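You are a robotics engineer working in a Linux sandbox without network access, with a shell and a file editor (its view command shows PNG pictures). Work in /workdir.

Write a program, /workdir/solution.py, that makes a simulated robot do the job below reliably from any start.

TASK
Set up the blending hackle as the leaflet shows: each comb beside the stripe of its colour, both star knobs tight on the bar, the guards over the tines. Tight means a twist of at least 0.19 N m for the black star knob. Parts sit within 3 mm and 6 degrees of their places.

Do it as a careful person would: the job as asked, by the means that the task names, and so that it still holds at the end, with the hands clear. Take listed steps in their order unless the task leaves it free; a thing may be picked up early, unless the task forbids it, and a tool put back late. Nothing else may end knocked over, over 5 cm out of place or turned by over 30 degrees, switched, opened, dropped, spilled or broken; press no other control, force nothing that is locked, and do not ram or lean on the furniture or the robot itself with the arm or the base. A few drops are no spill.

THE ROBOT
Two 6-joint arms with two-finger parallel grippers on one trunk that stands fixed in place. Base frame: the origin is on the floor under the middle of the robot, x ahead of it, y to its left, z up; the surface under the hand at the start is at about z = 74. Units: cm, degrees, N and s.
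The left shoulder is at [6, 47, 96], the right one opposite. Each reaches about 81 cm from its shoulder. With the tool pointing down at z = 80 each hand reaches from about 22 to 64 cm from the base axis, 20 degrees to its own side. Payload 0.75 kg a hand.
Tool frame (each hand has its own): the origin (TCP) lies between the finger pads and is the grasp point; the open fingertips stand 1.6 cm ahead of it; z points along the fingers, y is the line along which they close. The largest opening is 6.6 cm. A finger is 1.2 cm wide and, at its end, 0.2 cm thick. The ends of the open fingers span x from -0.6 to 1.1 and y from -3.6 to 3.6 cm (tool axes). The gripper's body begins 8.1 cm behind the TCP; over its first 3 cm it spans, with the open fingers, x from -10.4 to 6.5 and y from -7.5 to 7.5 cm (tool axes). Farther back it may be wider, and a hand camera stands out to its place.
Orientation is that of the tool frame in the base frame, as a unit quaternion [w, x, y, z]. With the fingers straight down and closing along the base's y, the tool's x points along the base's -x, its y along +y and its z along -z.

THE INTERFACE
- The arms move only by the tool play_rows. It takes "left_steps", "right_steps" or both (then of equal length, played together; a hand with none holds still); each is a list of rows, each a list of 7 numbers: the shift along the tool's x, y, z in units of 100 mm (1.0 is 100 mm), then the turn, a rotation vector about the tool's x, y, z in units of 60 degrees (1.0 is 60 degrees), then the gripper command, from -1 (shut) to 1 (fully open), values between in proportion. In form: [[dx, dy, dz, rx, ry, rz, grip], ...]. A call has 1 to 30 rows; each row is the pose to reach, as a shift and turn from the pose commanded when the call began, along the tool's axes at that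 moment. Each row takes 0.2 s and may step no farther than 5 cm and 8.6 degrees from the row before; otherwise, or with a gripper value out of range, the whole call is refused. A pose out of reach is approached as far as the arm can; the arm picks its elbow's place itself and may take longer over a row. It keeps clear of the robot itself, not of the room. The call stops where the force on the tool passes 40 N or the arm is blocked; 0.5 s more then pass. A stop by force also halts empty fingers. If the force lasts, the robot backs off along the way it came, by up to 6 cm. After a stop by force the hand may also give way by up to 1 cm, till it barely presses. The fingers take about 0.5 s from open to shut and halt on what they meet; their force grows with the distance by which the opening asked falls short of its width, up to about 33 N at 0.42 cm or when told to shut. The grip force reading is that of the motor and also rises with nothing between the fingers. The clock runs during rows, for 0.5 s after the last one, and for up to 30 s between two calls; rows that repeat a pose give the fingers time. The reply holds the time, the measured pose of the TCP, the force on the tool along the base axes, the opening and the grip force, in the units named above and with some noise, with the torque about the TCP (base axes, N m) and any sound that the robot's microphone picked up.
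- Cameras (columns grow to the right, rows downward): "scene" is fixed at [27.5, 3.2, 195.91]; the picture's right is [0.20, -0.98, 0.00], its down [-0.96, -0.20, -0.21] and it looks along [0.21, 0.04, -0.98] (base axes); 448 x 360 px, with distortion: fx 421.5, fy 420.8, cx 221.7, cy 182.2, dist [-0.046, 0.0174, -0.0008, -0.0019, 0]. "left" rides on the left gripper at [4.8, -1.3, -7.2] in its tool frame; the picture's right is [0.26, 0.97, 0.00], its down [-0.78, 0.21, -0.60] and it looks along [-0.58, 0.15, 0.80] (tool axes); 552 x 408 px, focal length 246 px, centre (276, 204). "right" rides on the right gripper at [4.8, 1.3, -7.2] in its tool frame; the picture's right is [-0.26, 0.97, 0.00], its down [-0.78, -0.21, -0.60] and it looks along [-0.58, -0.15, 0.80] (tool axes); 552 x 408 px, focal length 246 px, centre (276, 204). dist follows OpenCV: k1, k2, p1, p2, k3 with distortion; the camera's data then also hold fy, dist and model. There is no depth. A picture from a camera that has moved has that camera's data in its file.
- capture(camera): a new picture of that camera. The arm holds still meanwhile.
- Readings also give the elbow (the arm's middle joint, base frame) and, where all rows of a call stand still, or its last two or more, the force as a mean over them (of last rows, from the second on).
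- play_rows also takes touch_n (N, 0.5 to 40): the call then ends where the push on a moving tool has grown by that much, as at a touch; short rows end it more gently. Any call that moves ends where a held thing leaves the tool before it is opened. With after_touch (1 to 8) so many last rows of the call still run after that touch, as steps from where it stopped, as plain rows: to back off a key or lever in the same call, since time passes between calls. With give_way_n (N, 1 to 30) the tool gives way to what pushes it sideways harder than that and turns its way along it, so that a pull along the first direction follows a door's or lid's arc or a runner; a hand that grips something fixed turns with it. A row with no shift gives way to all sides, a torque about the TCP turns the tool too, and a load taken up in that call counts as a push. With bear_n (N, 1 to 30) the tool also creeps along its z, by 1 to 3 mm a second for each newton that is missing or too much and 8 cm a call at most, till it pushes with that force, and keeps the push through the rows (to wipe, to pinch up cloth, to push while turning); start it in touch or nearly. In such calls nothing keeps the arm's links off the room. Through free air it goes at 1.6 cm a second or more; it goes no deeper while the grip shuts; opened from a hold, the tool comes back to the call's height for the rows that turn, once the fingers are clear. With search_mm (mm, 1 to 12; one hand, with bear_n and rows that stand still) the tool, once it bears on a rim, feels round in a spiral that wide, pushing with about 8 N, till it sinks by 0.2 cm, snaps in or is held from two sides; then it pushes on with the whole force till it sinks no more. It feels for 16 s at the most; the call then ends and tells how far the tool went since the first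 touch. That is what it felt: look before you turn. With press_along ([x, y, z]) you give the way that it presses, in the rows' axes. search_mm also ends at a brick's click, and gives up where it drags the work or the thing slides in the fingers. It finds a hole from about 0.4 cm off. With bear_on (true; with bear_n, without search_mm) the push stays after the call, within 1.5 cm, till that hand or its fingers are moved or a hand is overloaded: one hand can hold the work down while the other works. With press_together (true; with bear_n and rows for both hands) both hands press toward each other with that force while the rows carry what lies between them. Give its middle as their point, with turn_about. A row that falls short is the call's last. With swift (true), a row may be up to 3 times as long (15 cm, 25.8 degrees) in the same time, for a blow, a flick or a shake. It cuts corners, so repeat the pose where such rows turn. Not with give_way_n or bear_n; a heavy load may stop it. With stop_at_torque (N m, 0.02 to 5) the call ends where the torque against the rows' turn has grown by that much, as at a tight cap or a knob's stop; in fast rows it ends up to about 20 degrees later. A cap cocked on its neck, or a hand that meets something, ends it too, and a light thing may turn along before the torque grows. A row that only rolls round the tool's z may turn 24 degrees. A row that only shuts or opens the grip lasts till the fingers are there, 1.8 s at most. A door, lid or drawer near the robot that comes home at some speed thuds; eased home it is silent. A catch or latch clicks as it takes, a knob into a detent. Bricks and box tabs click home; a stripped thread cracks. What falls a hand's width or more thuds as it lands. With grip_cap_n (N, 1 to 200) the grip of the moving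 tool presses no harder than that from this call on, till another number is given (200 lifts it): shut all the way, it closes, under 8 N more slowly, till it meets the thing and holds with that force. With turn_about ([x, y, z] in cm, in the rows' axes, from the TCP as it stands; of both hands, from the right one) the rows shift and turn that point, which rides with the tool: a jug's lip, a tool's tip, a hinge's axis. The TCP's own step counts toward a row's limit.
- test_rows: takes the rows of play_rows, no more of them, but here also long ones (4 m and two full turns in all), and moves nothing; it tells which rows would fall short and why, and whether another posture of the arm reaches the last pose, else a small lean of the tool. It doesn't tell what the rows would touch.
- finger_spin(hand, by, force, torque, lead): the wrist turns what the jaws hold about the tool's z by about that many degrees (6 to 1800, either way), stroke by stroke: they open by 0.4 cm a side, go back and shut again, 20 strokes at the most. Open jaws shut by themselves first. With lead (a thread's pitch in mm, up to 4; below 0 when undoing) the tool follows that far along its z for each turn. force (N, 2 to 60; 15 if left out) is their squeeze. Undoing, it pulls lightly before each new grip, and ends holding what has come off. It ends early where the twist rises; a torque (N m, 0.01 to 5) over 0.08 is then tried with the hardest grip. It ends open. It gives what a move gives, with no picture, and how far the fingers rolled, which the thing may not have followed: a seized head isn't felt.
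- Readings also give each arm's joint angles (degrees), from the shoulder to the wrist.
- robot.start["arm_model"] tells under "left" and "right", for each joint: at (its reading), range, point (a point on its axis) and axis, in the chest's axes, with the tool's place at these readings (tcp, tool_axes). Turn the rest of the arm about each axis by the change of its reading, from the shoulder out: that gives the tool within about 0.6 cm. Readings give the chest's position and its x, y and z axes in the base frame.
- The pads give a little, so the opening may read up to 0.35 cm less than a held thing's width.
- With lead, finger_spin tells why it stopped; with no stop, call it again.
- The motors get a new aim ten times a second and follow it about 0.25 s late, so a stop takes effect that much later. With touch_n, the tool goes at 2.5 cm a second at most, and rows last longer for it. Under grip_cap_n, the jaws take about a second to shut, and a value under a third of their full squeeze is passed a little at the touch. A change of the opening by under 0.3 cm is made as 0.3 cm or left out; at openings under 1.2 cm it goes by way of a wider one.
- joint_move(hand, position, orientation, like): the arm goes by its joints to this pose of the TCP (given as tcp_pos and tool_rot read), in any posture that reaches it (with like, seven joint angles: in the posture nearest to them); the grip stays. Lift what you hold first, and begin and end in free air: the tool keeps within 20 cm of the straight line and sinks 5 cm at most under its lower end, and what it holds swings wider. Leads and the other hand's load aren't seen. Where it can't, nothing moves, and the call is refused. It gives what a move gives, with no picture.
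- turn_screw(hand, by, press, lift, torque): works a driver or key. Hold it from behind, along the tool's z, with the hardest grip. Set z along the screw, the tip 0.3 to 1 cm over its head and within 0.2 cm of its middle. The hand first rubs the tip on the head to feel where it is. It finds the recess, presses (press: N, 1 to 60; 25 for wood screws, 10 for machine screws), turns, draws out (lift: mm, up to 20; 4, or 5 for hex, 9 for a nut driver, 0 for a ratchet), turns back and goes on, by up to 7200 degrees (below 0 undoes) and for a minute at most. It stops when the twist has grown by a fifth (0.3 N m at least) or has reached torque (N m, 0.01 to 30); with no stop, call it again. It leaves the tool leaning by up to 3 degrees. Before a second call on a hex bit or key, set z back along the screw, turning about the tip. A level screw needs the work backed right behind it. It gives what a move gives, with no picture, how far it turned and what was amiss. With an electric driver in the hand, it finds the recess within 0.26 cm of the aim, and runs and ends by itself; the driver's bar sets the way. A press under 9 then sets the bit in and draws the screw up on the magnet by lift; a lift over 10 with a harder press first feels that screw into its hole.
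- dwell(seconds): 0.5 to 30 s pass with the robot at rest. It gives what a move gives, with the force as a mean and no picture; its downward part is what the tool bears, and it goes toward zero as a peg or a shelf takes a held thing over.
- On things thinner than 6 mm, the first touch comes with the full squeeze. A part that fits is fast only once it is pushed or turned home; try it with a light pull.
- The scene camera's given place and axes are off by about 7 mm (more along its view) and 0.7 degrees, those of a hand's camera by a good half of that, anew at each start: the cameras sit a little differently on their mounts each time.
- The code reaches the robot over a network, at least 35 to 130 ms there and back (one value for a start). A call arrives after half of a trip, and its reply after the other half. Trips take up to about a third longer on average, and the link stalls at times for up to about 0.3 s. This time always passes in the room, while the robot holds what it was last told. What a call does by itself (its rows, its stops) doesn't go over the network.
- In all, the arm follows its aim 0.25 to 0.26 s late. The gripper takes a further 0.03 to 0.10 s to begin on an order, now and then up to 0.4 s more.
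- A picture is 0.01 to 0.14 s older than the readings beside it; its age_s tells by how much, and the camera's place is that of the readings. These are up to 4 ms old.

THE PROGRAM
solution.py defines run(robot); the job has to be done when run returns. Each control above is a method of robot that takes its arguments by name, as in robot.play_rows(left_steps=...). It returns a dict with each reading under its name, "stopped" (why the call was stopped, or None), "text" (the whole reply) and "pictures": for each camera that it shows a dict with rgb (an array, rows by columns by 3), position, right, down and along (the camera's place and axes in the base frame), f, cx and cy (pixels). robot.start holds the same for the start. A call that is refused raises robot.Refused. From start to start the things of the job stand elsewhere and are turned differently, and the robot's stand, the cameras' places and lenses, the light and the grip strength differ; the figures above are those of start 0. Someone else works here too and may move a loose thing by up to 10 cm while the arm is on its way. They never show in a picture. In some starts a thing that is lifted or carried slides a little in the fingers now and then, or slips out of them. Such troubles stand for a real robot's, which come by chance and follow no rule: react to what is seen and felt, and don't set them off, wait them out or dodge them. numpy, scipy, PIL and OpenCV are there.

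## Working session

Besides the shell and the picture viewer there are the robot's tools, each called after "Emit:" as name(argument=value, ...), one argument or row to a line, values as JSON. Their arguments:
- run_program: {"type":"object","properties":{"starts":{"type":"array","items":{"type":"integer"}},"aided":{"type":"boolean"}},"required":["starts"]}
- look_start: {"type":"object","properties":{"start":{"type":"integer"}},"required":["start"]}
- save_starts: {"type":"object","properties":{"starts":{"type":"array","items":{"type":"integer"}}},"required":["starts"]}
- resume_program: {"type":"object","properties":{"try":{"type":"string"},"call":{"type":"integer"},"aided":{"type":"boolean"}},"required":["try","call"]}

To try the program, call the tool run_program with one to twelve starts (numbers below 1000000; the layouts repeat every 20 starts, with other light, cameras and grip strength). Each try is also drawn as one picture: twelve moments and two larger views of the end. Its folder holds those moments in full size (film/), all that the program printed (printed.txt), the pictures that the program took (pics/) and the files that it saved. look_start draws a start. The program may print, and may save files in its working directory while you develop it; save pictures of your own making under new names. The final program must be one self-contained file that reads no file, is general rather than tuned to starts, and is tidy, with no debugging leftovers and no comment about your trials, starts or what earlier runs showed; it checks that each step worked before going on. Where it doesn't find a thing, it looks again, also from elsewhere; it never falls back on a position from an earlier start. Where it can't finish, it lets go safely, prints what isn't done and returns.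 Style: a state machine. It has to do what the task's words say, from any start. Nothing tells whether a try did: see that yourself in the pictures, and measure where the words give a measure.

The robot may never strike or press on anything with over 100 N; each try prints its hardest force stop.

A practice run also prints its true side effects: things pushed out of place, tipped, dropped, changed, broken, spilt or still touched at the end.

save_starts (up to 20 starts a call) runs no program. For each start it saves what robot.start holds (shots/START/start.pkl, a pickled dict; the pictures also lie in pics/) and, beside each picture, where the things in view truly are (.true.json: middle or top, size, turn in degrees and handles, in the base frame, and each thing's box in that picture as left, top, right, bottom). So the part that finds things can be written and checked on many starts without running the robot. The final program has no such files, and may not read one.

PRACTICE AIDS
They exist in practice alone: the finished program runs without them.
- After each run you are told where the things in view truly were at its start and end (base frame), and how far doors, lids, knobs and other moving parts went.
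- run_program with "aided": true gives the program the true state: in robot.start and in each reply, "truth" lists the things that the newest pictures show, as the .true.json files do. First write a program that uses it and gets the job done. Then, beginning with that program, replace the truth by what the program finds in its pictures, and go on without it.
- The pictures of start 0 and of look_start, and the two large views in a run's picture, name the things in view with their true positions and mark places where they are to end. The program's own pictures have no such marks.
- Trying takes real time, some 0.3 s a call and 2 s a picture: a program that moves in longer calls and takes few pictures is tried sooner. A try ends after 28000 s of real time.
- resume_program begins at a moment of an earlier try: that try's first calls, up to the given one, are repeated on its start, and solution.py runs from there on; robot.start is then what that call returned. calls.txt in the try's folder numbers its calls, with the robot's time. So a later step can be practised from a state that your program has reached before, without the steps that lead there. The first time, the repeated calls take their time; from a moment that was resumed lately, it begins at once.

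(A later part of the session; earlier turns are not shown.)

```bash
cd /workdir && cat src/70_hands.py
```

```text
# ------------------------------------------------------------------ handling the parts

RETREAT = 4.5  # a hand looks at a part from this far before its grasp
TRIALS = np.r_[np.zeros((3, 2)), ring(0.1, 0, 4)[:, :2], ring(0.18, 0, 4, 45)[:, :2]]  # offsets from a seat, in turn
# How a part may have slid in the fingers: the share of its edges under which that is tried, its drops, its swings.
SLIDES = [(0.93, (0, 0.4, 0.8, 1.3), (0,)), (0.93, (0, 0.4, 0.8, 1.3), (6, -6, 14, -14)), (0.75, (-0.5, -1), (0,))]


def lean_of(tool):
    return np.degrees(np.arctan2(-tool[2, 0], -tool[2, 2]))


def excess_lean(tool):
    return lean_of(tool) - np.clip(lean_of(tool), *LEANS)


class Hands(Room):
    """Moves the hands among the things; takes parts, carries them, fits them and sets them down."""

    def holders(self):
        return [arm for arm in self.arms if arm.part]

    def nearest_arm(self, pose):
        return min(self.arms, key=lambda arm: arm.distance(pose[:3, 3]))

    @staticmethod
    def lowest(arm, pose):
        """The height of the lowest point of the hand at this pose, with what it holds."""
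        shapes = [*finger_screens(pose, arm.opening), (pose, [PALM])]
        if arm.part:
            shapes.append((pose @ arm.hold, arm.part.kind.bodies))
        return min(apply(place, body.corners)[:, 2].min() for place, bodies in shapes for body in bodies)

    def raised(self, arm, pose):
        for _ in range(2):
            pose = arm.nearest(shift(z=max(0, SAFE - self.lowest(arm, pose))) @ pose)
        return pose

    def travel(self, goals):
        """Leads the hands to their goals, high over all things. Two hands with one part go straight."""
        paths = {}
        for arm, goal in goals.items():
            ends = [arm.solve(self.raised(arm, pose)) for pose in (arm.pose, goal)]
            way = np.linspace(*ends, 2 if len(self.holders()) == 2 else 8)
            paths[arm] = arm.route([*(self.raised(arm, arm.pose_at(angles)) for angles in way), goal],
                                   2.5 if arm.part else 3.5)
        drive(paths)

    @staticmethod
    def rise(arms, height):
        drive({arm: arm.route([arm.nearest(shift(z=height) @ arm.pose)], 1.2) for arm in arms})

    def park(self, *arms):
        away = [arm for arm in arms if apart(arm.pose, lookout(arm, 0)) > 2]
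        if away:
            self.travel({arm: lookout(arm, 0) for arm in away})

    def other(self, arm):
        return self.right if arm is self.left else self.left

    def make_way(self, arm):
        self.park(self.other(arm))

    def clearance(self, pose, opening, obstacles):
        """How far the hand keeps from the obstacles and from the wall at the table's right end."""
        shapes = [*finger_screens(pose, opening), (pose, [PALM, WRIST])]
        return min(min(body.distance(apply(inverse(place), obstacles)).min(),
                       apply(place, body.corners)[:, 1].min() - self.wall + 1)
                   for place, bodies in shapes for body in bodies)

    def strain(self, arm, wanted, opening, obstacles, tipping=20.0):
        """How ill a tool pose suits the arm among the obstacles. The hand may be tipped so far to reach it."""
        pose = arm.nearest(wanted)
        angles, tipped = arm.solve(pose), np.linalg.norm(difference(wanted, pose)[3:])
        pitch, spin = angles[4:]
        if not in_range(angles) or tipped > tipping or abs(spin) > 150:
            return np.inf
        gap = min(self.clearance(shift(z=z) @ pose, opening, obstacles) for z in (0, 1.5, 3))
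        strain = (tipped / 8 + abs(spin) / 90 + abs(spin - arm.angles[5]) / 300 + max(22 - pitch, 0) / 8
                  + 6 * max(0.7 - gap, 0))
        return strain if strain < 12 else np.inf

    def easiest(self, arm, poses, opening, but=(), tipping=20.0, burdens=0.0):
        """The number of the tool pose that suits best, or None."""
        obstacles = self.obstacles(but)
        costs = np.add([self.strain(arm, pose, opening, obstacles, tipping) for pose in poses], burdens)
        return int(costs.argmin()) if np.isfinite(costs).any() else None

    def grasp_for(self, arm, part, grasps):
        """The best of the grasps. Early ones are liked, and so is staying as it is by a hand before the part.

        A toppled part has its own grasps, of which those are best that let it be stood up."""
        burdens = 0.4 * (np.arange(len(grasps)) // len(part.kind.turns))
        if part.kind.falls and toppled(part.pose):
            grasps = part.kind.righting_grasps(part.pose)
            burdens = np.array([abs(excess_lean(grasp)) / 8 + (lean_of(grasp) ** 2 + lean_of(part.pose @ grasp) ** 2) / 2000
                                for grasp in grasps])
        poses = [part.pose @ grasp for grasp in grasps]
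        if np.linalg.norm(arm.tips - part.pose[:3, 3]) < 2 * RETREAT:
            burdens = burdens + np.array([np.linalg.norm(difference(arm.pose, pose)[3:]) / 25 for pose in poses])
        best = self.easiest(arm, poses, part.kind.opening, [part], burdens=burdens)
        return None if best is None else grasps[best]

    def grasps_towards(self, arm, part, wish):
        """Grasps that can take the part, with about the lean that the hand needs to reach the wish, or None."""
        kind, leans = part.kind, range(8, 41, 4)
        needed = next((lean for lean in leans if any(arm.reaches(wish @ grasp) for grasp in kind.grasps(lean))), 40)
        for lean in sorted(leans, key=lambda lean: abs(lean - needed - 3)):
            if self.grasp_for(arm, part, kind.grasps(lean)) is not None:
                return kind.grasps(lean)
        return None

    def sight(self, arm, part):
        """The pose of a loose part as the hand before it sees it."""
        view, kind = arm.view(), part.kind
        screens = self.screens([part])
        fit = kind.fit(view, part.pose, WIDEST, screens)
        if fit.share < 0.7:
            view.hide(screens)
            guesses = kind.search([view], part.pose[:2, 3] - 11, part.pose[:2, 3] + 11)[:3]
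            fit = max([fit, *(kind.fit(view, guess, WIDE) for guess in guesses)], key=Fit.worth)
        fit = kind.reconsider(view, fit, part.pose, screens)
        if fit.share < kind.sure_near or fit.count < 15:
            raise Trouble(f"the {kind.name} is not where it was")
        if fit.kind is not kind:
            part.kind, part.pose = fit.kind, fit.pose
            raise Rethink(f"the {kind.name} lies otherwise than it seemed")
        turned = difference(part.pose, fit.pose)[5]
        return fit.pose @ turn(z=wrap(turned, kind.symmetry) - turned)

    def take(self, part, choices):
        """Takes a loose part; choices tells for each hand that is to hold it the grasps to choose from."""
        kind, seen = part.kind, None
        for _ in range(4):
            grasps = {arm: self.grasp_for(arm, part, options) for arm, options in choices.items()}
            if any(grasp is None for grasp in grasps.values()):
                raise (Rethink if seen else Trouble)(f"the fingers can't get at the {kind.name}")
            hovers = {arm: arm.nearest(part.pose @ grasp @ shift(z=-RETREAT)) for arm, grasp in grasps.items()}
            if seen and all(within(arm.pose, hover, 2, 25) for arm, hover in hovers.items()):
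                break
            for arm in choices:
                arm.opening = max(kind.opening, 4.0)
            self.travel(hovers)
            seen = {arm: self.sight(arm, part) for arm in choices}
            before, part.pose = part.pose, next(iter(seen.values()))
            if kind.falls and toppled(before) != toppled(part.pose):
                raise Rethink(f"the {kind.name} lies otherwise than it seemed")
        else:
            raise Trouble(f"the {kind.name} does not stay in one place")
        grip(choices, kind.opening)
        goals = {arm: seen[arm] @ grasp for arm, grasp in grasps.items()}
        upward = np.eye(4) if kind.falls else part.pose
        self.move_over(goals, [shift(*3 * upward[:3, 2]), shift()], 1.2)
        if any(arm.tips[2] > (goal @ TIPS)[2, 3] + 0.2 for arm, goal in goals.items()):
            landed = {arm: arm.pose for arm in choices if arm.reply[arm.name + "_contact_force"][2] > 18}
            self.move_over(goals | landed, [shift()], 0.4, free=not landed)
        grip(choices, 0)
        if not all(kind.fills(arm.width) for arm in choices):
            raise Trouble(f"the fingers did not get the {kind.name}")
        self.loose.remove(part)
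        for arm in choices:
            arm.part = part
            arm.hold = arm.taken = kind.squared(inverse(arm.pose) @ seen[arm])
        self.rise(choices, 3)
        for arm in choices:
            self.see_held(arm, arm.view())

    def lookalikes(self, part):
        """The bodies against which a comb shows no edge: the other combs and the stripe of its colour."""
        kind = part.kind
        if kind.colour not in STRIPES:
            return []
        return [(self.block, [STRIPES[kind.colour]])] + [(pose, kind.bodies[:2]) for pose, other in self.things([part])
                                                         if other is kind]

    def see_held(self, arm, view):
        """Measures how the part lies in the fingers: much as it was taken, unless it has clearly slid or swung."""
        kind, held = arm.part.kind, arm.pose @ arm.hold
        screens = [*self.screens([arm.part, BLOCK]), view.veil(self.lookalikes(arm.part))]
        fit = max((fit_pose([view], kind.model, held, kind.play, reaches, screens, arm.pose @ arm.taken)
                   for reaches in (WIDE[-3:], WIDE)), key=Fit.worth)
        for doubt, drops, angles in SLIDES:
            if fit.share < doubt:
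                guesses = [shift(z=-drop) @ arm.pose @ TIPS @ turn(y=angle) @ inverse(TIPS) @ arm.hold
                           for drop in drops for angle in angles]
                guesses += [held @ variant for variant in kind.variants[1:3]]
                slid = best_fit([view], kind.model, guesses, np.multiply(kind.play, [2, 1, 1, 1, 1, 1]), WIDE[1:], screens, 1)
                if slid.worth() > 1.25 * fit.worth() and slid.share > 0.72:
                    fit, arm.taken = slid, inverse(arm.pose) @ slid.pose
        if not kind.fills(arm.width) or fit.share < 0.5 and kind.tint(view, held) < -0.2:
            raise Trouble(f"the {kind.name} is not seen in the fingers")
        if fit.share > 0.5:
            arm.hold = inverse(arm.pose) @ fit.pose

    def let_go(self):
        """Opens the hands that hold a part, lifts them off it and gives the part, which counts as loose."""
        arms = self.holders()
        part = arms[0].part
        part.pose = arms[0].pose @ arms[0].hold
        grip(arms, part.kind.release)
        self.loose.append(part)
        for arm in arms:
            arm.part = None
        self.rise(arms, 3.5)
        return part

    def meeting(self, giver, offsets):
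        """The pose of the held part, in the air between the arms, in which both hands are most at ease.

        Its x points to the other arm, whose hand is to have the offsets as its poses in the part's frame."""
        def ease(pose):
            tools = [(giver, pose @ inverse(giver.hold)), *((self.other(giver), pose @ offset) for offset in offsets)]
            spare = min(np.minimum(angles - JOINT_LOW, JOINT_HIGH - angles).min()
                        for angles in (arm.solve(tool) for arm, tool in tools))
            rear = max(apply(tool, np.r_[PALM.corners, WRIST.corners])[:, 0].max() for _, tool in tools)
            off_block = min(abs(apply(inverse(self.block), pose[:3, 3])[1]), 10)
            return min(spare, 15) + off_block if spare > 3 and rear < self.front + WORK_DEPTH + 5 else -np.inf

        way = np.sign(offsets[0][1, 2])
        best = max((flat(self.block[0, 3] + x, y, SAFE + 5, swing - 90 * giver.side) @ turn(x=-way * roll)
                    for x, y, swing, roll in itertools.product((0, 4, 8), (0, 6, -6, 12, -12), (0, 25, -25), (45, 32, 58))),
                   key=ease)
        if not np.isfinite(ease(best)):
            raise Trouble("the hands can't meet")
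        return best

    def roll_over(self, giver):
        """Has the other hand take a held guard from the side, which is a quarter turn towards upright for it.

        Gives that hand. Which side of a guard on its side is the top only shows once a hand is before it."""
        taker, part = self.other(giver), giver.part
        ends = turn(z=180 * (apply(inverse(giver.hold), TIPS[:3, 3])[0] > 0))
        giver.hold, giver.taken = giver.hold @ ends, giver.taken @ ends
        form = GUARD if part.kind is SIDEWAYS else SIDEWAYS
        grasp, away = form.grasps(BAR_LEAN, -GUARD_GRIP)[1], shift(z=-2 * RETREAT)
        for angle in (90, -90):
            quarter = part.kind.rolled(angle, form)
            self.make_way(giver)
            self.travel({giver: self.meeting(giver, [quarter @ grasp, quarter @ grasp @ away]) @ inverse(giver.hold)})
            self.see_held(giver, giver.view())
            pose, taker.opening = giver.pose @ giver.hold @ quarter, OPEN
            self.travel({taker: pose @ grasp @ away})
            taker.go(pose @ grasp @ shift(z=-RETREAT), speed=1.5)
            view, screens = taker.view(), [*finger_screens(giver.pose, giver.width), (giver.pose, [PALM])]
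            fit = form.reconsider(view, form.fit(view, pose, WIDEST, screens), pose, screens)
            if fit.kind is form and fit.share > 0.6:
                taker.go(fit.pose @ grasp, speed=1.0)
                grip([taker], 0)
                if form.fills(taker.width):
                    break
                grip([taker], OPEN)
            taker.go(taker.pose @ away, speed=1.5)
        else:
            self.park(taker)
            raise Trouble(f"the {taker.name} hand does not get the {part.kind.name}")
        taker.hold = taker.taken = form.squared(inverse(taker.pose) @ fit.pose)
        giver.part, taker.part, part.kind, part.pose = None, part, form, fit.pose
        grip([giver], OPEN)
        giver.go(giver.pose @ away, speed=1.5)
        self.park(giver)
        self.see_held(taker, taker.view())
        return taker

    def put_down(self, wish):
        """Stands the held part on free ground near the wish, as upright as the hand's lean allows."""
        def standing(arm, spot):
            tool = spot @ inverse(arm.hold)
            tool = tool @ TIPS @ turn(y=excess_lean(tool)) @ inverse(TIPS)
            return shift(z=TABLE - kind.bottom(tool @ arm.hold)) @ tool

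        arms = self.holders()
        kind = arms[0].part.kind
        obstacles, least, best = self.obstacles(), np.inf, None
        for cost, spot in self.free_spots(kind, wish):
            for way in (spot @ turn(z=angle) for angle in kind.turns if cost + 2 < least):
                if all(arm.reaches(standing(arm, way)) for arm in arms):
                    total = cost + 3 * self.strain(arms[0], standing(arms[0], way), kind.opening, obstacles)
                    if total < least:
                        least, best = total, way
        if best is None:
            raise Trouble(f"there is no room for the {kind.name}")
        self.set_down(lambda arm: standing(arm, best))

    def set_down(self, goal):
        """Carries the held part to where it rests on the ground; goal gives each hand's pose there."""
        arms = self.holders()
        self.travel({arm: arm.nearest(shift(z=1.5) @ goal(arm)) for arm in arms})
        for arm in arms:
            self.see_held(arm, arm.view())
        drive({arm: arm.route([arm.nearest(shift(z=-0.15) @ goal(arm))], 0.6) for arm in arms}, free=False)
        self.let_go()

    def see_seat(self, view, seat):
        """The seat as the view has it, or as it is reckoned while known things hide the block."""
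        edges = apply(self.block, block_model(apply(inverse(self.block), view.eye))[:, :3])
        block = self.see_block(view) if view.shows(edges, self.screens([BLOCK])).sum() >= 18 else self.block
        if block is None:
            raise Trouble("the block is not where it was")
        return block @ seat

    @staticmethod
    def foot(arm):
        """The fingertips or, if they hold a part, the point of its underside under them; in the tool's frame."""
        if not arm.part:
            return TIPS[:3, 3]
        return apply(arm.hold, [*apply(inverse(arm.hold), TIPS[:3, 3])[:2], -arm.part.kind.height])

    def aim(self, seat):
        """Looks with each holding hand, and gives the pose that it would have with the part seated.

        A part in two hands pivots in their fingers, so there each hand keeps its lean and minds its own end,
        and what they disagree on lengthwise is shared."""
        goals, arms = {}, self.holders()
        for arm in arms:
            view = arm.view()
            self.see_held(arm, view)
            place, foot = self.see_seat(view, seat), self.foot(arm)
            goal = place @ inverse(arm.hold if len(arms) == 1 else arm.taken)
            goals[arm] = shift(*apply(place @ inverse(arm.hold), foot) - apply(goal, foot)) @ goal
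        misses = {arm: self.miss(arm, goal) @ place[:3, 0] for arm, goal in goals.items()}
        shared = np.mean(list(misses.values()))
        return {arm: shift(*(misses[arm] - shared) * place[:3, 0]) @ goal for arm, goal in goals.items()}

    def miss(self, arm, goal):
        return apply(arm.pose, self.foot(arm)) - apply(goal, self.foot(arm))

    def centre(self, goals):
        """Brings the hands right over their goals with the wrists alone, whose joints stick the least.

        Gives the goals straight under the poses that the hands then have."""
        for _ in range(5):
            steps = {arm: (-self.miss(arm, goal) * [1, 1, 0], difference(arm.pose, goal)[5]) for arm, goal in goals.items()}
            if all(np.linalg.norm(offset) < 0.045 and abs(spin) < 0.5 for offset, spin in steps.values()):
                break
            drive({arm: arm.route([arm.swung(self.foot(arm), offset) @ turn(z=spin)])
                   for arm, (offset, spin) in steps.items()})
        return {arm: shift(z=-self.miss(arm, goal)[2]) @ arm.pose for arm, goal in goals.items()}

    def hover(self, seat, height):
        """Brings the held part to this height over its seat, by looking and moving in turn. Gives the hands' goals."""
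        for _ in range(5):
            goals = self.aim(seat)
            misses = np.array([self.miss(*goal) for goal in goals.items()])
            if np.linalg.norm(misses[:, :2], axis=1).max() < 0.12 and np.abs(misses[:, 2] - height).max() < 0.25:
                break
            self.move_over(goals, [shift(z=height)], 0.5)
        return goals

    @staticmethod
    def move_over(goals, offsets, speed, **options):
        drive({arm: arm.route([arm.nearest(offset @ goal) for offset in offsets], speed)
               for arm, goal in goals.items()}, **options)

    def approach(self, seat, rim, berth=0.0):
        """Carries the held part to just over the rim that it has to pass. High up it keeps a berth lengthwise."""
        aside = shift(*berth * (self.block @ seat)[:3, 0])
        self.travel({arm: self.raised(arm, aside @ self.block @ seat @ inverse(arm.hold)) for arm in self.holders()})
        goals = self.aim(seat)
        height = max(min(self.miss(*goal)[2] for goal in goals.items()) - 1, rim + 1)
        self.move_over(goals, [aside @ shift(z=height), aside @ shift(z=(height + rim + 1) / 2), shift(z=rim + 1)], 1.5)

    def lower(self, seat, rim, rest=0.0, snug=True, feel=False):
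        """Lowers the held part into its seat, from over the rim that it has to pass, to where it comes to rest.

        A snug part is centred first and taken past the rim by a step of its own.
        With feel, a hand that is left on the rim again feels round for the way in."""
        def sinks(targets, depth):
            self.move_over(targets, [shift(z=depth)], 0.4, free=False)
            limit = max(min((rim + rest) / 2, rest + 0.45), depth + 0.35)
            for arm, goal in goals.items():
                if feel and attempt > 1 and self.miss(arm, goal)[2] > limit:
                    arm.feel()
                    grip(goals, 0)
            return all(self.miss(arm, goal)[2] < limit for arm, goal in goals.items())

        for attempt, (x, y) in enumerate(TRIALS):
            goals = self.hover(seat @ shift(x, y), rim + 0.3)
            if not snug or sinks(self.centre(goals), max(rim - 0.6, rest - 0.2)):
                if snug and rim - 0.6 < rest - 0.2 or sinks(goals, rest - 0.2):
                    return
            self.move_over(goals, [shift(z=rim + 0.9)], 0.6)
        raise Trouble(f"the {self.holders()[0].part.kind.name} does not go into its place")

    def vantage(self, arm, kind, place, screens, views):
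        """A pose, high over all things and unlike those of the views, that shows a seat well from aslant."""
        foot, scores = apply(place, kind.middle), []
        for pose, merit in kind.vantages(place, arm):
            pose = self.raised(arm, pose)
            if arm.reaches(pose):
                view = arm.outlook(pose)
                points = apply(place, kind.seated_model(apply(inverse(place), view.eye))[:, :3])
                fresh = all(np.linalg.norm(view.eye - other.eye) > 6 for other in views)
                aslant = unit(view.eye - foot)[2] < 0.93
                scores.append((view.shows(points, screens).sum() * fresh * aslant * merit, pose))
        if not scores:
            raise Trouble(f"the {kind.name}'s place can't be looked at")
        return max(scores, key=lambda score: score[0])[1]

    def seated(self, kind, seat, views, arm=None, but=()):
        """The pose on the block of a part that sits in the seat, or None.

        Views are taken as far as those at hand don't do, and added to them."""
        arm, shares, pose = arm or self.nearest_arm(self.block @ seat), [], None
        screens = self.screens([BLOCK, self.sitter(kind, seat), *but])
        for number in range(len(views) + 3):
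            if number == len(views):
                if len(shares) >= 2 and np.mean(shares) < 0.6:
                    break
                self.make_way(arm)
                arm.opening = OPEN
                self.travel({arm: self.vantage(arm, kind, self.block @ seat, screens, views)})
                views.append(arm.view())
                views[-1].block = self.see_seat(views[-1], np.eye(4))
            view = views[number]
            fit = kind.fit_seated(view, view.block @ seat, screens)
            if fit.expected >= 25 and unit(view.eye - apply(fit.pose, kind.middle))[2] < 0.95:
                pose, shares = inverse(view.block) @ fit.pose, [*shares, fit.share]
                if fit.share > 0.75:
                    return pose
        return pose if len(shares) >= 2 and np.mean(shares) > 0.66 else None
```

```bash
cd /workdir && cat src/90_job.py
```

```text
# ------------------------------------------------------------------ the job

FIRM = (0.3, 0.23)  # N m, over the twist that a knob is to have: at first, and for fingers that slip before that
FIRM_STROKES = 3  # so many strokes have to meet it
KNOB_RIM, KNOB_REST = STUD_TOP - BAR_HEIGHT, 0.6  # over its seat: on top of the stud, and on the thread's start
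TURNING_DEPTH = 0.87  # the fingers turn a knob by its lobes, and keep well off the bar
NEAR_SEAT = 0.22  # a knob that is seen no higher over its seat may be on the bar
GUARD_RIM, GUARD_REST = GUARD_HEIGHT - GUARD_ROOF, 0.4  # over its seat: on top of the tines, and nearly down on them
GUARD_LOW = TRAY_TOP + 1.9  # a loose guard with its middle higher than this may lie on the other one
GUARD_GRASPS = [(GUARD_GRIP, lean) for lean in (LEAN, 6, 20, 0, 30)] + [(2.5, lean) for lean in (20, 27, 34)]
SHALLOW_DEPTH = 0.85  # the fingers take a guard on its side in a tray from above the tray's rim and ribs
LIGHT_DEPTH = 1.1  # the fingers move a hanging guard by its top, and so keep off the other one
GUARD_SHIFT, GUARD_ROLL = 0.2, 3.5  # a guard that is farther off lengthwise, or rolled more, is adjusted
EASY_REACH = 57.0  # this far from its shoulder a hand still reaches the table upright
SETBACKS, MOST_PULLS, MOST_TRIES, MOST_STEPS = 14, 30, 8, 200


class State(enum.Enum):
    CALIBRATE, SURVEY, CHOOSE, STAGE, TOW, COMB, BAR, KNOB, TIGHTEN, GUARD, ADJUST = range(11)
    INSPECT, RECOVER, FINISH, END = range(11, 15)


STEPS = {BLUE_COMB: State.COMB, RED_COMB: State.COMB, BAR: State.BAR, KNOB: State.KNOB, GUARD: State.GUARD}


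class Job(Hands):
    """The state machine. Each state has a method of its name, which checks its work and gives the next state."""

    def __init__(self, robot):
        super().__init__(robot)
        self.robot = robot
        self.kind = None  # of the part that is next by the leaflet
        self.slack = []  # the knobs that are on their studs and not tight yet
        self.towed_to = None
        self.pulls = self.low_strokes = self.firm_strokes = self.setbacks = 0

    def run(self):
        state = State.CALIBRATE
        for count in itertools.count():
            state = self.step(state if count < MOST_STEPS else State.FINISH)
            if state is State.END:
                break

    def step(self, state):
        try:
            return getattr(self, state.name.lower())()
        except (Trouble, self.robot.Refused) as trouble:
            print(f"{state.name.lower()}: {trouble}")
            self.setbacks += 1
            if state is State.FINISH:
                return State.END
            if self.setbacks >= SETBACKS:
                return State.FINISH
            return State.CHOOSE if isinstance(trouble, Rethink) else State.RECOVER

    def calibrate(self):
        for arm in self.arms:
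            if not arm.find_fingers(self.robot.start["pictures"][arm.name]):
                arm.go(lookout(arm, 0), straight=False)
                arm.find_fingers(self.robot.capture(camera=arm.name)["pictures"][arm.name])
        return State.SURVEY

    def survey(self):
        self.park(*self.arms)
        for arm in self.arms:
            arm.opening = OPEN
        views = self.look_round()
        if self.kind:
            self.review([self.kind])
            if self.empty_seats(BAR):
                self.review(list(SEATS)[:list(SEATS).index(self.kind)])
        self.take_stock(views)
        return State.CHOOSE

    def review(self, kinds):
        """Looks anew which seats of these kinds are taken."""
        views = []
        for kind in kinds:
            for seat in SEATS[kind]:
                known, pose = self.sitter(kind, seat), self.seated(kind, seat, [] if kind is GUARD else views, but=self.loose)
                if known and pose is None:
                    self.unseat(known)
                    self.slack = [knob for knob in self.slack if knob is not known]
                elif known and kind is GUARD:
                    known.pose = pose
                elif pose is not None and not known:
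                    self.fitted.append(Part(kind, seat if kind is KNOB else pose))
                    self.slack += self.fitted[-1:] * (kind is KNOB)

    def unseat(self, part):
        """Has a fitted part count as loose again, so that it is put on once more."""
        part.pose = self.block @ part.pose
        self.fitted.remove(part)
        self.loose.append(part)

    def askew(self, tries=MOST_TRIES):
        """The guards on the tines, tried less often than this, that are not well within their bounds."""
        return [part for part in self.fitted if part.kind is GUARD and part.tries < tries and (
            abs(part.pose[0, 3]) > GUARD_SHIFT or tilt_of(part.pose) > GUARD_ROLL)]

    def choose(self):
        if self.askew():
            return State.ADJUST
        self.kind = KNOB if self.slack else next((kind for kind in SEATS if self.empty_seats(kind)), None)
        if self.kind is None:
            return State.INSPECT
        if self.parts(KNOB) and not self.knob_at_hand() and not self.slack and (self.kind is KNOB or self.setbacks < 2):
            return State.STAGE
        if self.towed_to is None or not within(self.block, self.towed_to, 4, 10):
            return State.TOW
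        if self.slack:
            return State.TIGHTEN
        if not self.parts(self.kind):
            raise Trouble(f"no {self.kind.name} is to be seen")
        return STEPS[self.kind]

    # -- the block

    def tow(self):
        """One step towards having the block where both arms reach all of its places."""
        fault, pull = Tow(self).plan()
        for bar in self.parts(BAR):
            if self.pulls < MOST_PULLS and Tow(self, [bar]).plan()[0] < fault - 0.5:
                self.pulls += 1
                return self.pass_on(self.nearest_arm(bar.pose), bar, flat(self.front + 20, self.wall + 8, TABLE, 0))
        if pull is None or self.pulls >= MOST_PULLS:
            self.towed_to = self.block
            return State.CHOOSE
        self.pulls += 1
        self.pull(*pull)
        return State.TOW

    def pull(self, side, end, heading, length):
        """Drags the block by a stud, with the fingers closing along the way."""
        arm, way = self.left if side > 0 else self.right, turn(z=heading)[:3, 0]
        handle = shift(end * STUD_X, 0, 1.25 + BAR_HEIGHT * (not self.empty_seats(BAR)))
        point = (self.block @ handle)[:3, 3]
        bearing = arm.bearing(point)
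        facing = bearing + wrap(heading + 90 - bearing, 180)
        # A nearly straight arm feels its own friction as a large force, so the hand leans till the elbow is bent.
        most = 42 - 16 * abs(np.cos(np.radians(heading - bearing)))
        lean = next((lean for lean in range(0, 44, 2) if min(
            arm.solve(hand_pose(point + step, facing, lean, bearing))[2] for step in (0, length * way))
            > (55 if lean < most else 36)), 44)
        lift = 0.012 * lean * abs(np.cos(np.radians(heading - bearing)))

        def grasp(block):
            return hand_pose((block @ handle)[:3, 3] + [0, 0, lift], facing, lean, bearing) @ shift(z=0.85)

        self.make_way(arm)
        arm.opening = 4.0
        self.travel({arm: arm.nearest(grasp(self.block) @ shift(z=-6))})
        before = self.block
        start = grasp(self.see_seat(arm.view(), np.eye(4)))
        if not within(before, self.block, 1.5, 4):
            return
        grip([arm], 2.2)
        arm.go(start @ shift(z=-2.5), start, speed=1.0)
        grip([arm], 0)
        force, origin, stops = np.zeros(3), arm.tips, 0
        for step in range(int(length / 2) + 6):
            gone = (arm.tips - origin) @ way
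            if gone > length - 0.6 or arm.width < 0.3 or stops > 2:
                break
            goal = arm.nearest(shift(*way * min(gone + min(0.7 + 0.5 * step, 2), length)) @ start)
            stops += not arm.go(goal, speed=0.8, free=False, push=np.r_[force[:2], 7], may_stop=True)
            force = arm.push()
        arm.go(arm.pose, free=False)
        grip([arm], 2.4)
        self.block = shift(*(arm.tips - origin)[:2]) @ self.block
        self.calibration.add("block", self.block)
        arm.opening = 4.0
        arm.go(arm.nearest(arm.pose @ shift(z=-3)), speed=1.5)
        self.travel({arm: lookout(arm, 3)})
        self.see_seat(arm.view(), np.eye(4))

    # -- the parts

    def relay(self, kind):
        """The place behind the block where the hands pass a part to each other."""
        along = self.block @ turn(z=0 if self.block[1, 0] > 0 else 180)
        return along @ shift(0, -RELAY, TABLE - BLOCK_TOP + kind.height)

    def pass_on(self, arm, part, wish):
        """Moves a part to free ground near the wish."""
        grasps = self.grasps_towards(arm, part, wish)
        if grasps is None:
            raise Trouble(f"the fingers can't get at the {part.kind.name}")
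        self.make_way(arm)
        self.take(part, {arm: grasps})
        self.put_down(wish)
        return State.CHOOSE

    def knob_arm(self):
        """The hand that is to fit the next knob. Each serves the stud on its side, the left one first."""
        seats = self.empty_seats(KNOB)
        return self.left if len(seats) > 1 else self.nearest_arm(self.block @ seats[0])

    def knob_at_hand(self):
        arm, knob = self.knob_arm(), self.queue(KNOB)[0]
        return (arm.distance(knob.pose[:3, 3]) < EASY_REACH and arm.side * knob.pose[1, 3] > 22 and not toppled(knob.pose)
                and self.grasp_for(arm, knob, KNOB.grasps(LEAN)) is not None)

    def stage(self):
        """One step towards having the next knob upright beside the hand that is to fit it.

        That is done early, since the hands pass it to each other where the block and its tines will be."""
        arm, knob = self.knob_arm(), self.queue(KNOB)[0]
        beside = flat(self.front + 8, 52 * arm.side, TABLE + KNOB.height, 0)
        if self.grasps_towards(arm, knob, beside):
            return self.pass_on(arm, knob, beside)
        between = flat(self.front + 5, 0, TABLE + KNOB.height, 0) if self.towed_to is None else self.relay(KNOB)
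        return self.pass_on(self.other(arm), knob, shift(y=2 * arm.side) @ between)

    def turned_for(self, arm, seat):
        """The seat, turned the way that suits the hand that holds its part."""
        ways = [seat @ turn(z=angle) for angle in arm.part.kind.turns]
        best = self.easiest(arm, [self.block @ way @ inverse(arm.hold) for way in ways], 0)
        if best is None:
            raise Trouble(f"the {arm.part.kind.name}'s place is out of reach")
        return ways[best]

    def confirm(self, arm, seat):
        """Lets go of the held part and looks whether it sits in its seat. Then it counts as fitted."""
        part = self.let_go()
        pose = self.seated(part.kind, seat, [], arm, [part])
        if pose is None:
            raise Trouble(f"the {part.kind.name} does not sit in its place")
        self.loose.remove(part)
        self.fitted.append(part)
        part.pose = pose

    def queue(self, kind):
        """The loose parts of a kind in their turn: any that lies on the block, then the nearest to their hand."""
        arms = [self.knob_arm()] if kind is KNOB else self.arms
        return sorted(self.parts(kind), key=lambda part: min(arm.distance(part.pose[:3, 3]) for arm in arms) - 100 * part.on_block())

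    def comb(self):
        """Fills the farthest empty pocket, with a comb that the hand can take at the lean that it needs there."""
        combs = self.queue(self.kind)
        arm = self.nearest_arm(combs[0].pose)
        seat = max(self.empty_seats(self.kind), key=lambda seat: arm.distance((self.block @ seat)[:3, 3]))
        lean = next((lean for lean in range(4, 44, 2) if any(
            arm.reaches(self.block @ seat @ shift(z=2.5) @ grasp) for grasp in self.kind.grasps(lean))), 44) + 2
        grasps = self.kind.grasps(lean)
        comb = next((comb for comb in combs if self.grasp_for(arm, comb, grasps) is not None), None)
        if comb is None:
            return self.pass_on(arm, combs[0], flat(47, 54 * arm.side, TABLE + self.kind.height, 0))
        self.make_way(arm)
        self.take(comb, {arm: grasps})
        seat = self.turned_for(arm, seat)
        place = self.block @ seat
        self.approach(seat, POCKET_DEPTH, 0.5 * np.sign((arm.shoulder - place[:3, 3]) @ place[:3, 0]))
        self.lower(seat, POCKET_DEPTH, snug=False)
        self.confirm(arm, seat)
        return State.CHOOSE

    def bar(self):
        bar = self.queue(BAR)[0]
        bar.pose = bar.pose @ turn(z=0 if bar.pose[1, 0] > 0 else 180)
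        choices = {self.right: BAR.grasps(BAR_LEAN, -BAR_GRIP)[:1], self.left: BAR.grasps(BAR_LEAN, -BAR_GRIP)[1:]}
        if any(self.easiest(arm, [bar.pose @ grasps[0]], BAR.opening, [bar], 1) is None for arm, grasps in choices.items()):
            return self.pass_on(self.nearest_arm(bar.pose), bar, self.relay(BAR))
        self.take(bar, choices)
        seat = SEATS[BAR][0] @ turn(z=0 if self.block[1, 0] > 0 else 180)
        self.approach(seat, STUD_TOP)
        self.lower(seat, STUD_TOP, feel=True)
        self.confirm(self.right, seat)
        return State.CHOOSE

    def knob(self):
        arm, knob = self.knob_arm(), self.queue(KNOB)[0]
        seat = max(self.empty_seats(KNOB), key=lambda seat: arm.side * (self.block @ seat)[1, 3])
        self.make_way(arm)
        self.take(knob, {arm: KNOB.grasps(LEAN)})
        held = seat @ turn(z=180 * (seat[0, 3] > 0) + yaw_of(KNOB.grasps(LEAN)[0] @ arm.hold))
        self.approach(held, KNOB_RIM)
        self.lower(held, KNOB_RIM, KNOB_REST, feel=True)
        self.stroke(arm, arm.pose @ arm.hold @ turn(z=-STROKE) @ inverse(arm.hold), KNOB_REST)
        self.slack.append(knob)
        self.fitted.append(knob)
        knob.pose, arm.part = seat @ shift(z=KNOB_REST), None
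        return State.TIGHTEN

    def stroke(self, arm, goal, height):
        """Turns the knob in the fingers, and counts the stroke if the wrist met a firm twist with the knob on the bar.

        While it is high on its thread they press it down, lest it be lifted off. Only a slow stroke feels the twist."""
        low, firm = height < NEAR_SEAT, float(np.interp(self.low_strokes, (11, 16), FIRM))
        arm.go(goal, speed=1.2 if low else 3.5, free=False, push=np.array([0, 0, -4.0 * (height > 0.3)]),
               may_stop=True, stop_at_torque=firm)
        if low:
            self.low_strokes += 1
            self.firm_strokes += "torque" in (arm.reply["stopped"] or "") or arm.twist() > firm

    def tighten(self):
        """Turns a knob down its stud, stroke by stroke, till the wrist feels the twist that it is to have."""
        knob = self.slack[0]
        seat = flat(*knob.pose[:2, 3], SEATS[KNOB][0][2, 3], 180 * (knob.pose[0, 3] > 0))
        place, height = self.block @ seat, knob.pose[2, 3] - seat[2, 3]
        arm = self.nearest_arm(place)

        def grasp(angle):
            return arm.nearest(place @ shift(z=height) @ turn(z=angle) @ KNOB.grasps(LEAN, depth=TURNING_DEPTH)[0])

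        if arm.opening > 0:
            self.make_way(arm)
            arm.opening = KNOB.opening
            self.travel({arm: arm.nearest(shift(z=3) @ grasp(0))})
            place = self.see_seat(arm.view(), seat)
            arm.go(grasp(0), speed=1.0)
        for _ in range(50):
            grip([arm], KNOB.width + 0.9)
            arm.go(grasp(STROKE))
            view = arm.view()
            place = self.see_seat(view, seat)
            fit = KNOB.fit_seated(view, place @ shift(z=height), self.screens([knob]))
            if fit.share < 0.45:
                raise Trouble("the knob is not on its stud")
            height = difference(place, fit.pose)[2]
            knob.pose = seat @ shift(z=height)
            for _ in range(3):
                if not within(arm.pose, grasp(STROKE), 0.3, 5):
                    arm.go(grasp(STROKE))
            grip([arm], 0)
            self.stroke(arm, grasp(-STROKE), height)
            if self.firm_strokes >= FIRM_STROKES or not KNOB.fills(arm.width):
                break
        held = KNOB.fills(arm.width)
        grip([arm], KNOB.width + 0.9 if held else 0)
        if held:
            arm.go(grasp(0))
        self.rise([arm], 3)
        grip([arm], KNOB.opening)
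        if self.firm_strokes < FIRM_STROKES:
            raise Rethink("the knob is not tight yet")
        self.slack.remove(knob)
        self.low_strokes = self.firm_strokes = 0
        return State.CHOOSE

    def guard(self):
        """Covers the farther row of tines first. A guard that has fallen is turned upright on the way."""
        guard = max(self.queue(GUARD), key=lambda part: max(apply(part.pose, part.kind.middle)[2], GUARD_LOW))
        arm = self.nearest_arm(guard.pose)
        seat = max(self.empty_seats(GUARD), key=lambda seat: (self.block @ seat)[0, 3])
        depth = SHALLOW_DEPTH if guard.kind is SIDEWAYS and self.in_tray(guard.pose) else None
        options = [guard.kind.grasps(lean, -x, depth) for x, lean in GUARD_GRASPS]
        grasps = [grasp for pair in options for grasp in pair if pair is options[0] or any(
            arm.reaches(self.block @ seat @ shift(z=3) @ way) for way in pair)]
        if self.grasp_for(arm, guard, grasps) is None:
            return self.pass_on(arm, guard, shift(y=10 * arm.side) @ self.relay(guard.kind))
        self.make_way(arm)
        self.take(guard, {arm: grasps})
        while guard.kind is not GUARD:
            arm = self.roll_over(arm)
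        seat = self.turned_for(arm, seat)
        self.approach(seat, GUARD_RIM)
        self.lower(seat, GUARD_RIM, GUARD_REST)
        self.centre(self.aim(seat))
        self.confirm(arm, seat)
        return State.CHOOSE

    def adjust(self):
        """Brings a guard that hangs off the middle of its tines nearer to it: first lengthwise, then across."""
        guard = self.askew()[0]
        guard.tries += 1
        seat = min(SEATS[GUARD], key=lambda seat: apart(seat, guard.pose))
        arm, screens = self.nearest_arm(self.block @ seat), self.screens([guard, BLOCK])
        hanging = GUARD.facing(self.block @ guard.pose, arm)
        way = 0 if abs(guard.pose[0, 3]) > GUARD_SHIFT else int(np.sign(hanging[2, 1]))
        grasps = [shift(y=0.2 * way) @ GUARD.grasps(lean, depth=LIGHT_DEPTH)[0] for lean in range(12, 44, 3)]
        grasp = next((grasp for grasp in grasps if arm.reaches(GUARD.plumb(hanging) @ shift(1, 0, 3) @ grasp)), grasps[-1])
        self.make_way(arm)
        arm.opening = GUARD.opening + 0.2
        self.travel({arm: shift(z=1.6) @ GUARD.plumb(hanging) @ grasp})
        hanging = GUARD.follow(arm.view(), hanging, screens)
        self.move_over(self.centre({arm: GUARD.plumb(hanging) @ grasp}), [shift()], 0.4)
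        if way:
            self.push_across(arm, hanging, way, guard.leads[way], screens)
        else:
            grip([arm], 0)
            arm.go(shift(z=0.2) @ shift(*-guard.pose[0, 3] * self.block[:3, 0]) @ arm.pose, speed=0.3, free=False)
            grip([arm], GUARD.opening)
        self.rise([arm], 2.5)
        pose = self.seated(GUARD, seat, [], arm)
        if pose is None:
            raise Trouble("the guard does not sit in its place")
        guard.pose = pose
        if way:
            guard.leads[way] += 0.5 * way * GUARD.facing(self.block @ pose, arm)[2, 1] * (GUARD_WEIGHT - GUARD_ROOF)
        return State.CHOOSE

    @staticmethod
    def push_across(arm, hanging, way, lead, screens):
        """Pushes a guard to where it hangs level: the hand stands beyond that and shuts part way, so one finger pushes.

        The fingers are finer than the arm's joints. These settle once they have moved, so that is done first."""
        wide = arm.opening
        grip([arm], wide - 0.4)
        grip([arm], wide)
        plumb = GUARD.plumb(GUARD.follow(arm.view(), hanging, screens))
        grip([arm], np.clip(GUARD_WIDTH + 2 * (way * apply(inverse(plumb), arm.tips)[1] - lead), GUARD_WIDTH, wide - 0.3))
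        grip([arm], wide)

    # -- the end

    def inspect(self):
        """Looks over all seats once more. A guard that has come off or hangs askew is put on again."""
        self.kind = GUARD
        self.review([kind for kind in SEATS if kind is not BAR])
        lacking = [kind for kind in SEATS if self.empty_seats(kind)]
        if lacking:
            return State.SURVEY if lacking == [GUARD] else State.FINISH
        return State.ADJUST if self.askew() else State.FINISH

    def recover(self):
        """Puts back what is held and gets the hands clear, so that the table can be looked over anew."""
        for arm in self.arms:
            arm.resume()
        for holder in self.holders()[:1]:
            part = holder.part
            with contextlib.suppress(Trouble):
                if not any(part.kind.fills(arm.width) for arm in self.holders()):
                    self.let_go()
                elif part.on_block():
                    self.put_down(flat(self.front + 10, 35 * holder.side, TABLE + part.kind.height, yaw_of(part.pose)))
                else:
                    self.set_down(lambda arm: part.pose @ inverse(arm.hold))
        if self.holders():
            self.let_go()
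        for arm in self.arms:
            if arm.opening == 0:
                grip([arm], arm.width + 1.4)
        return State.SURVEY

    def finish(self):
        self.recover()
        self.park(*self.arms)
        left = [f"{len(self.empty_seats(kind))} x {kind.name} not fitted" for kind in SEATS if self.empty_seats(kind)]
        left += ["a knob is not tight"] * bool(self.slack) + ["a guard hangs askew"] * bool(self.askew(np.inf))
        print("Not done: " + ", ".join(left) if left else "The hackle is set up.")
        return State.END


def run(robot):
    Job(robot).run()
```

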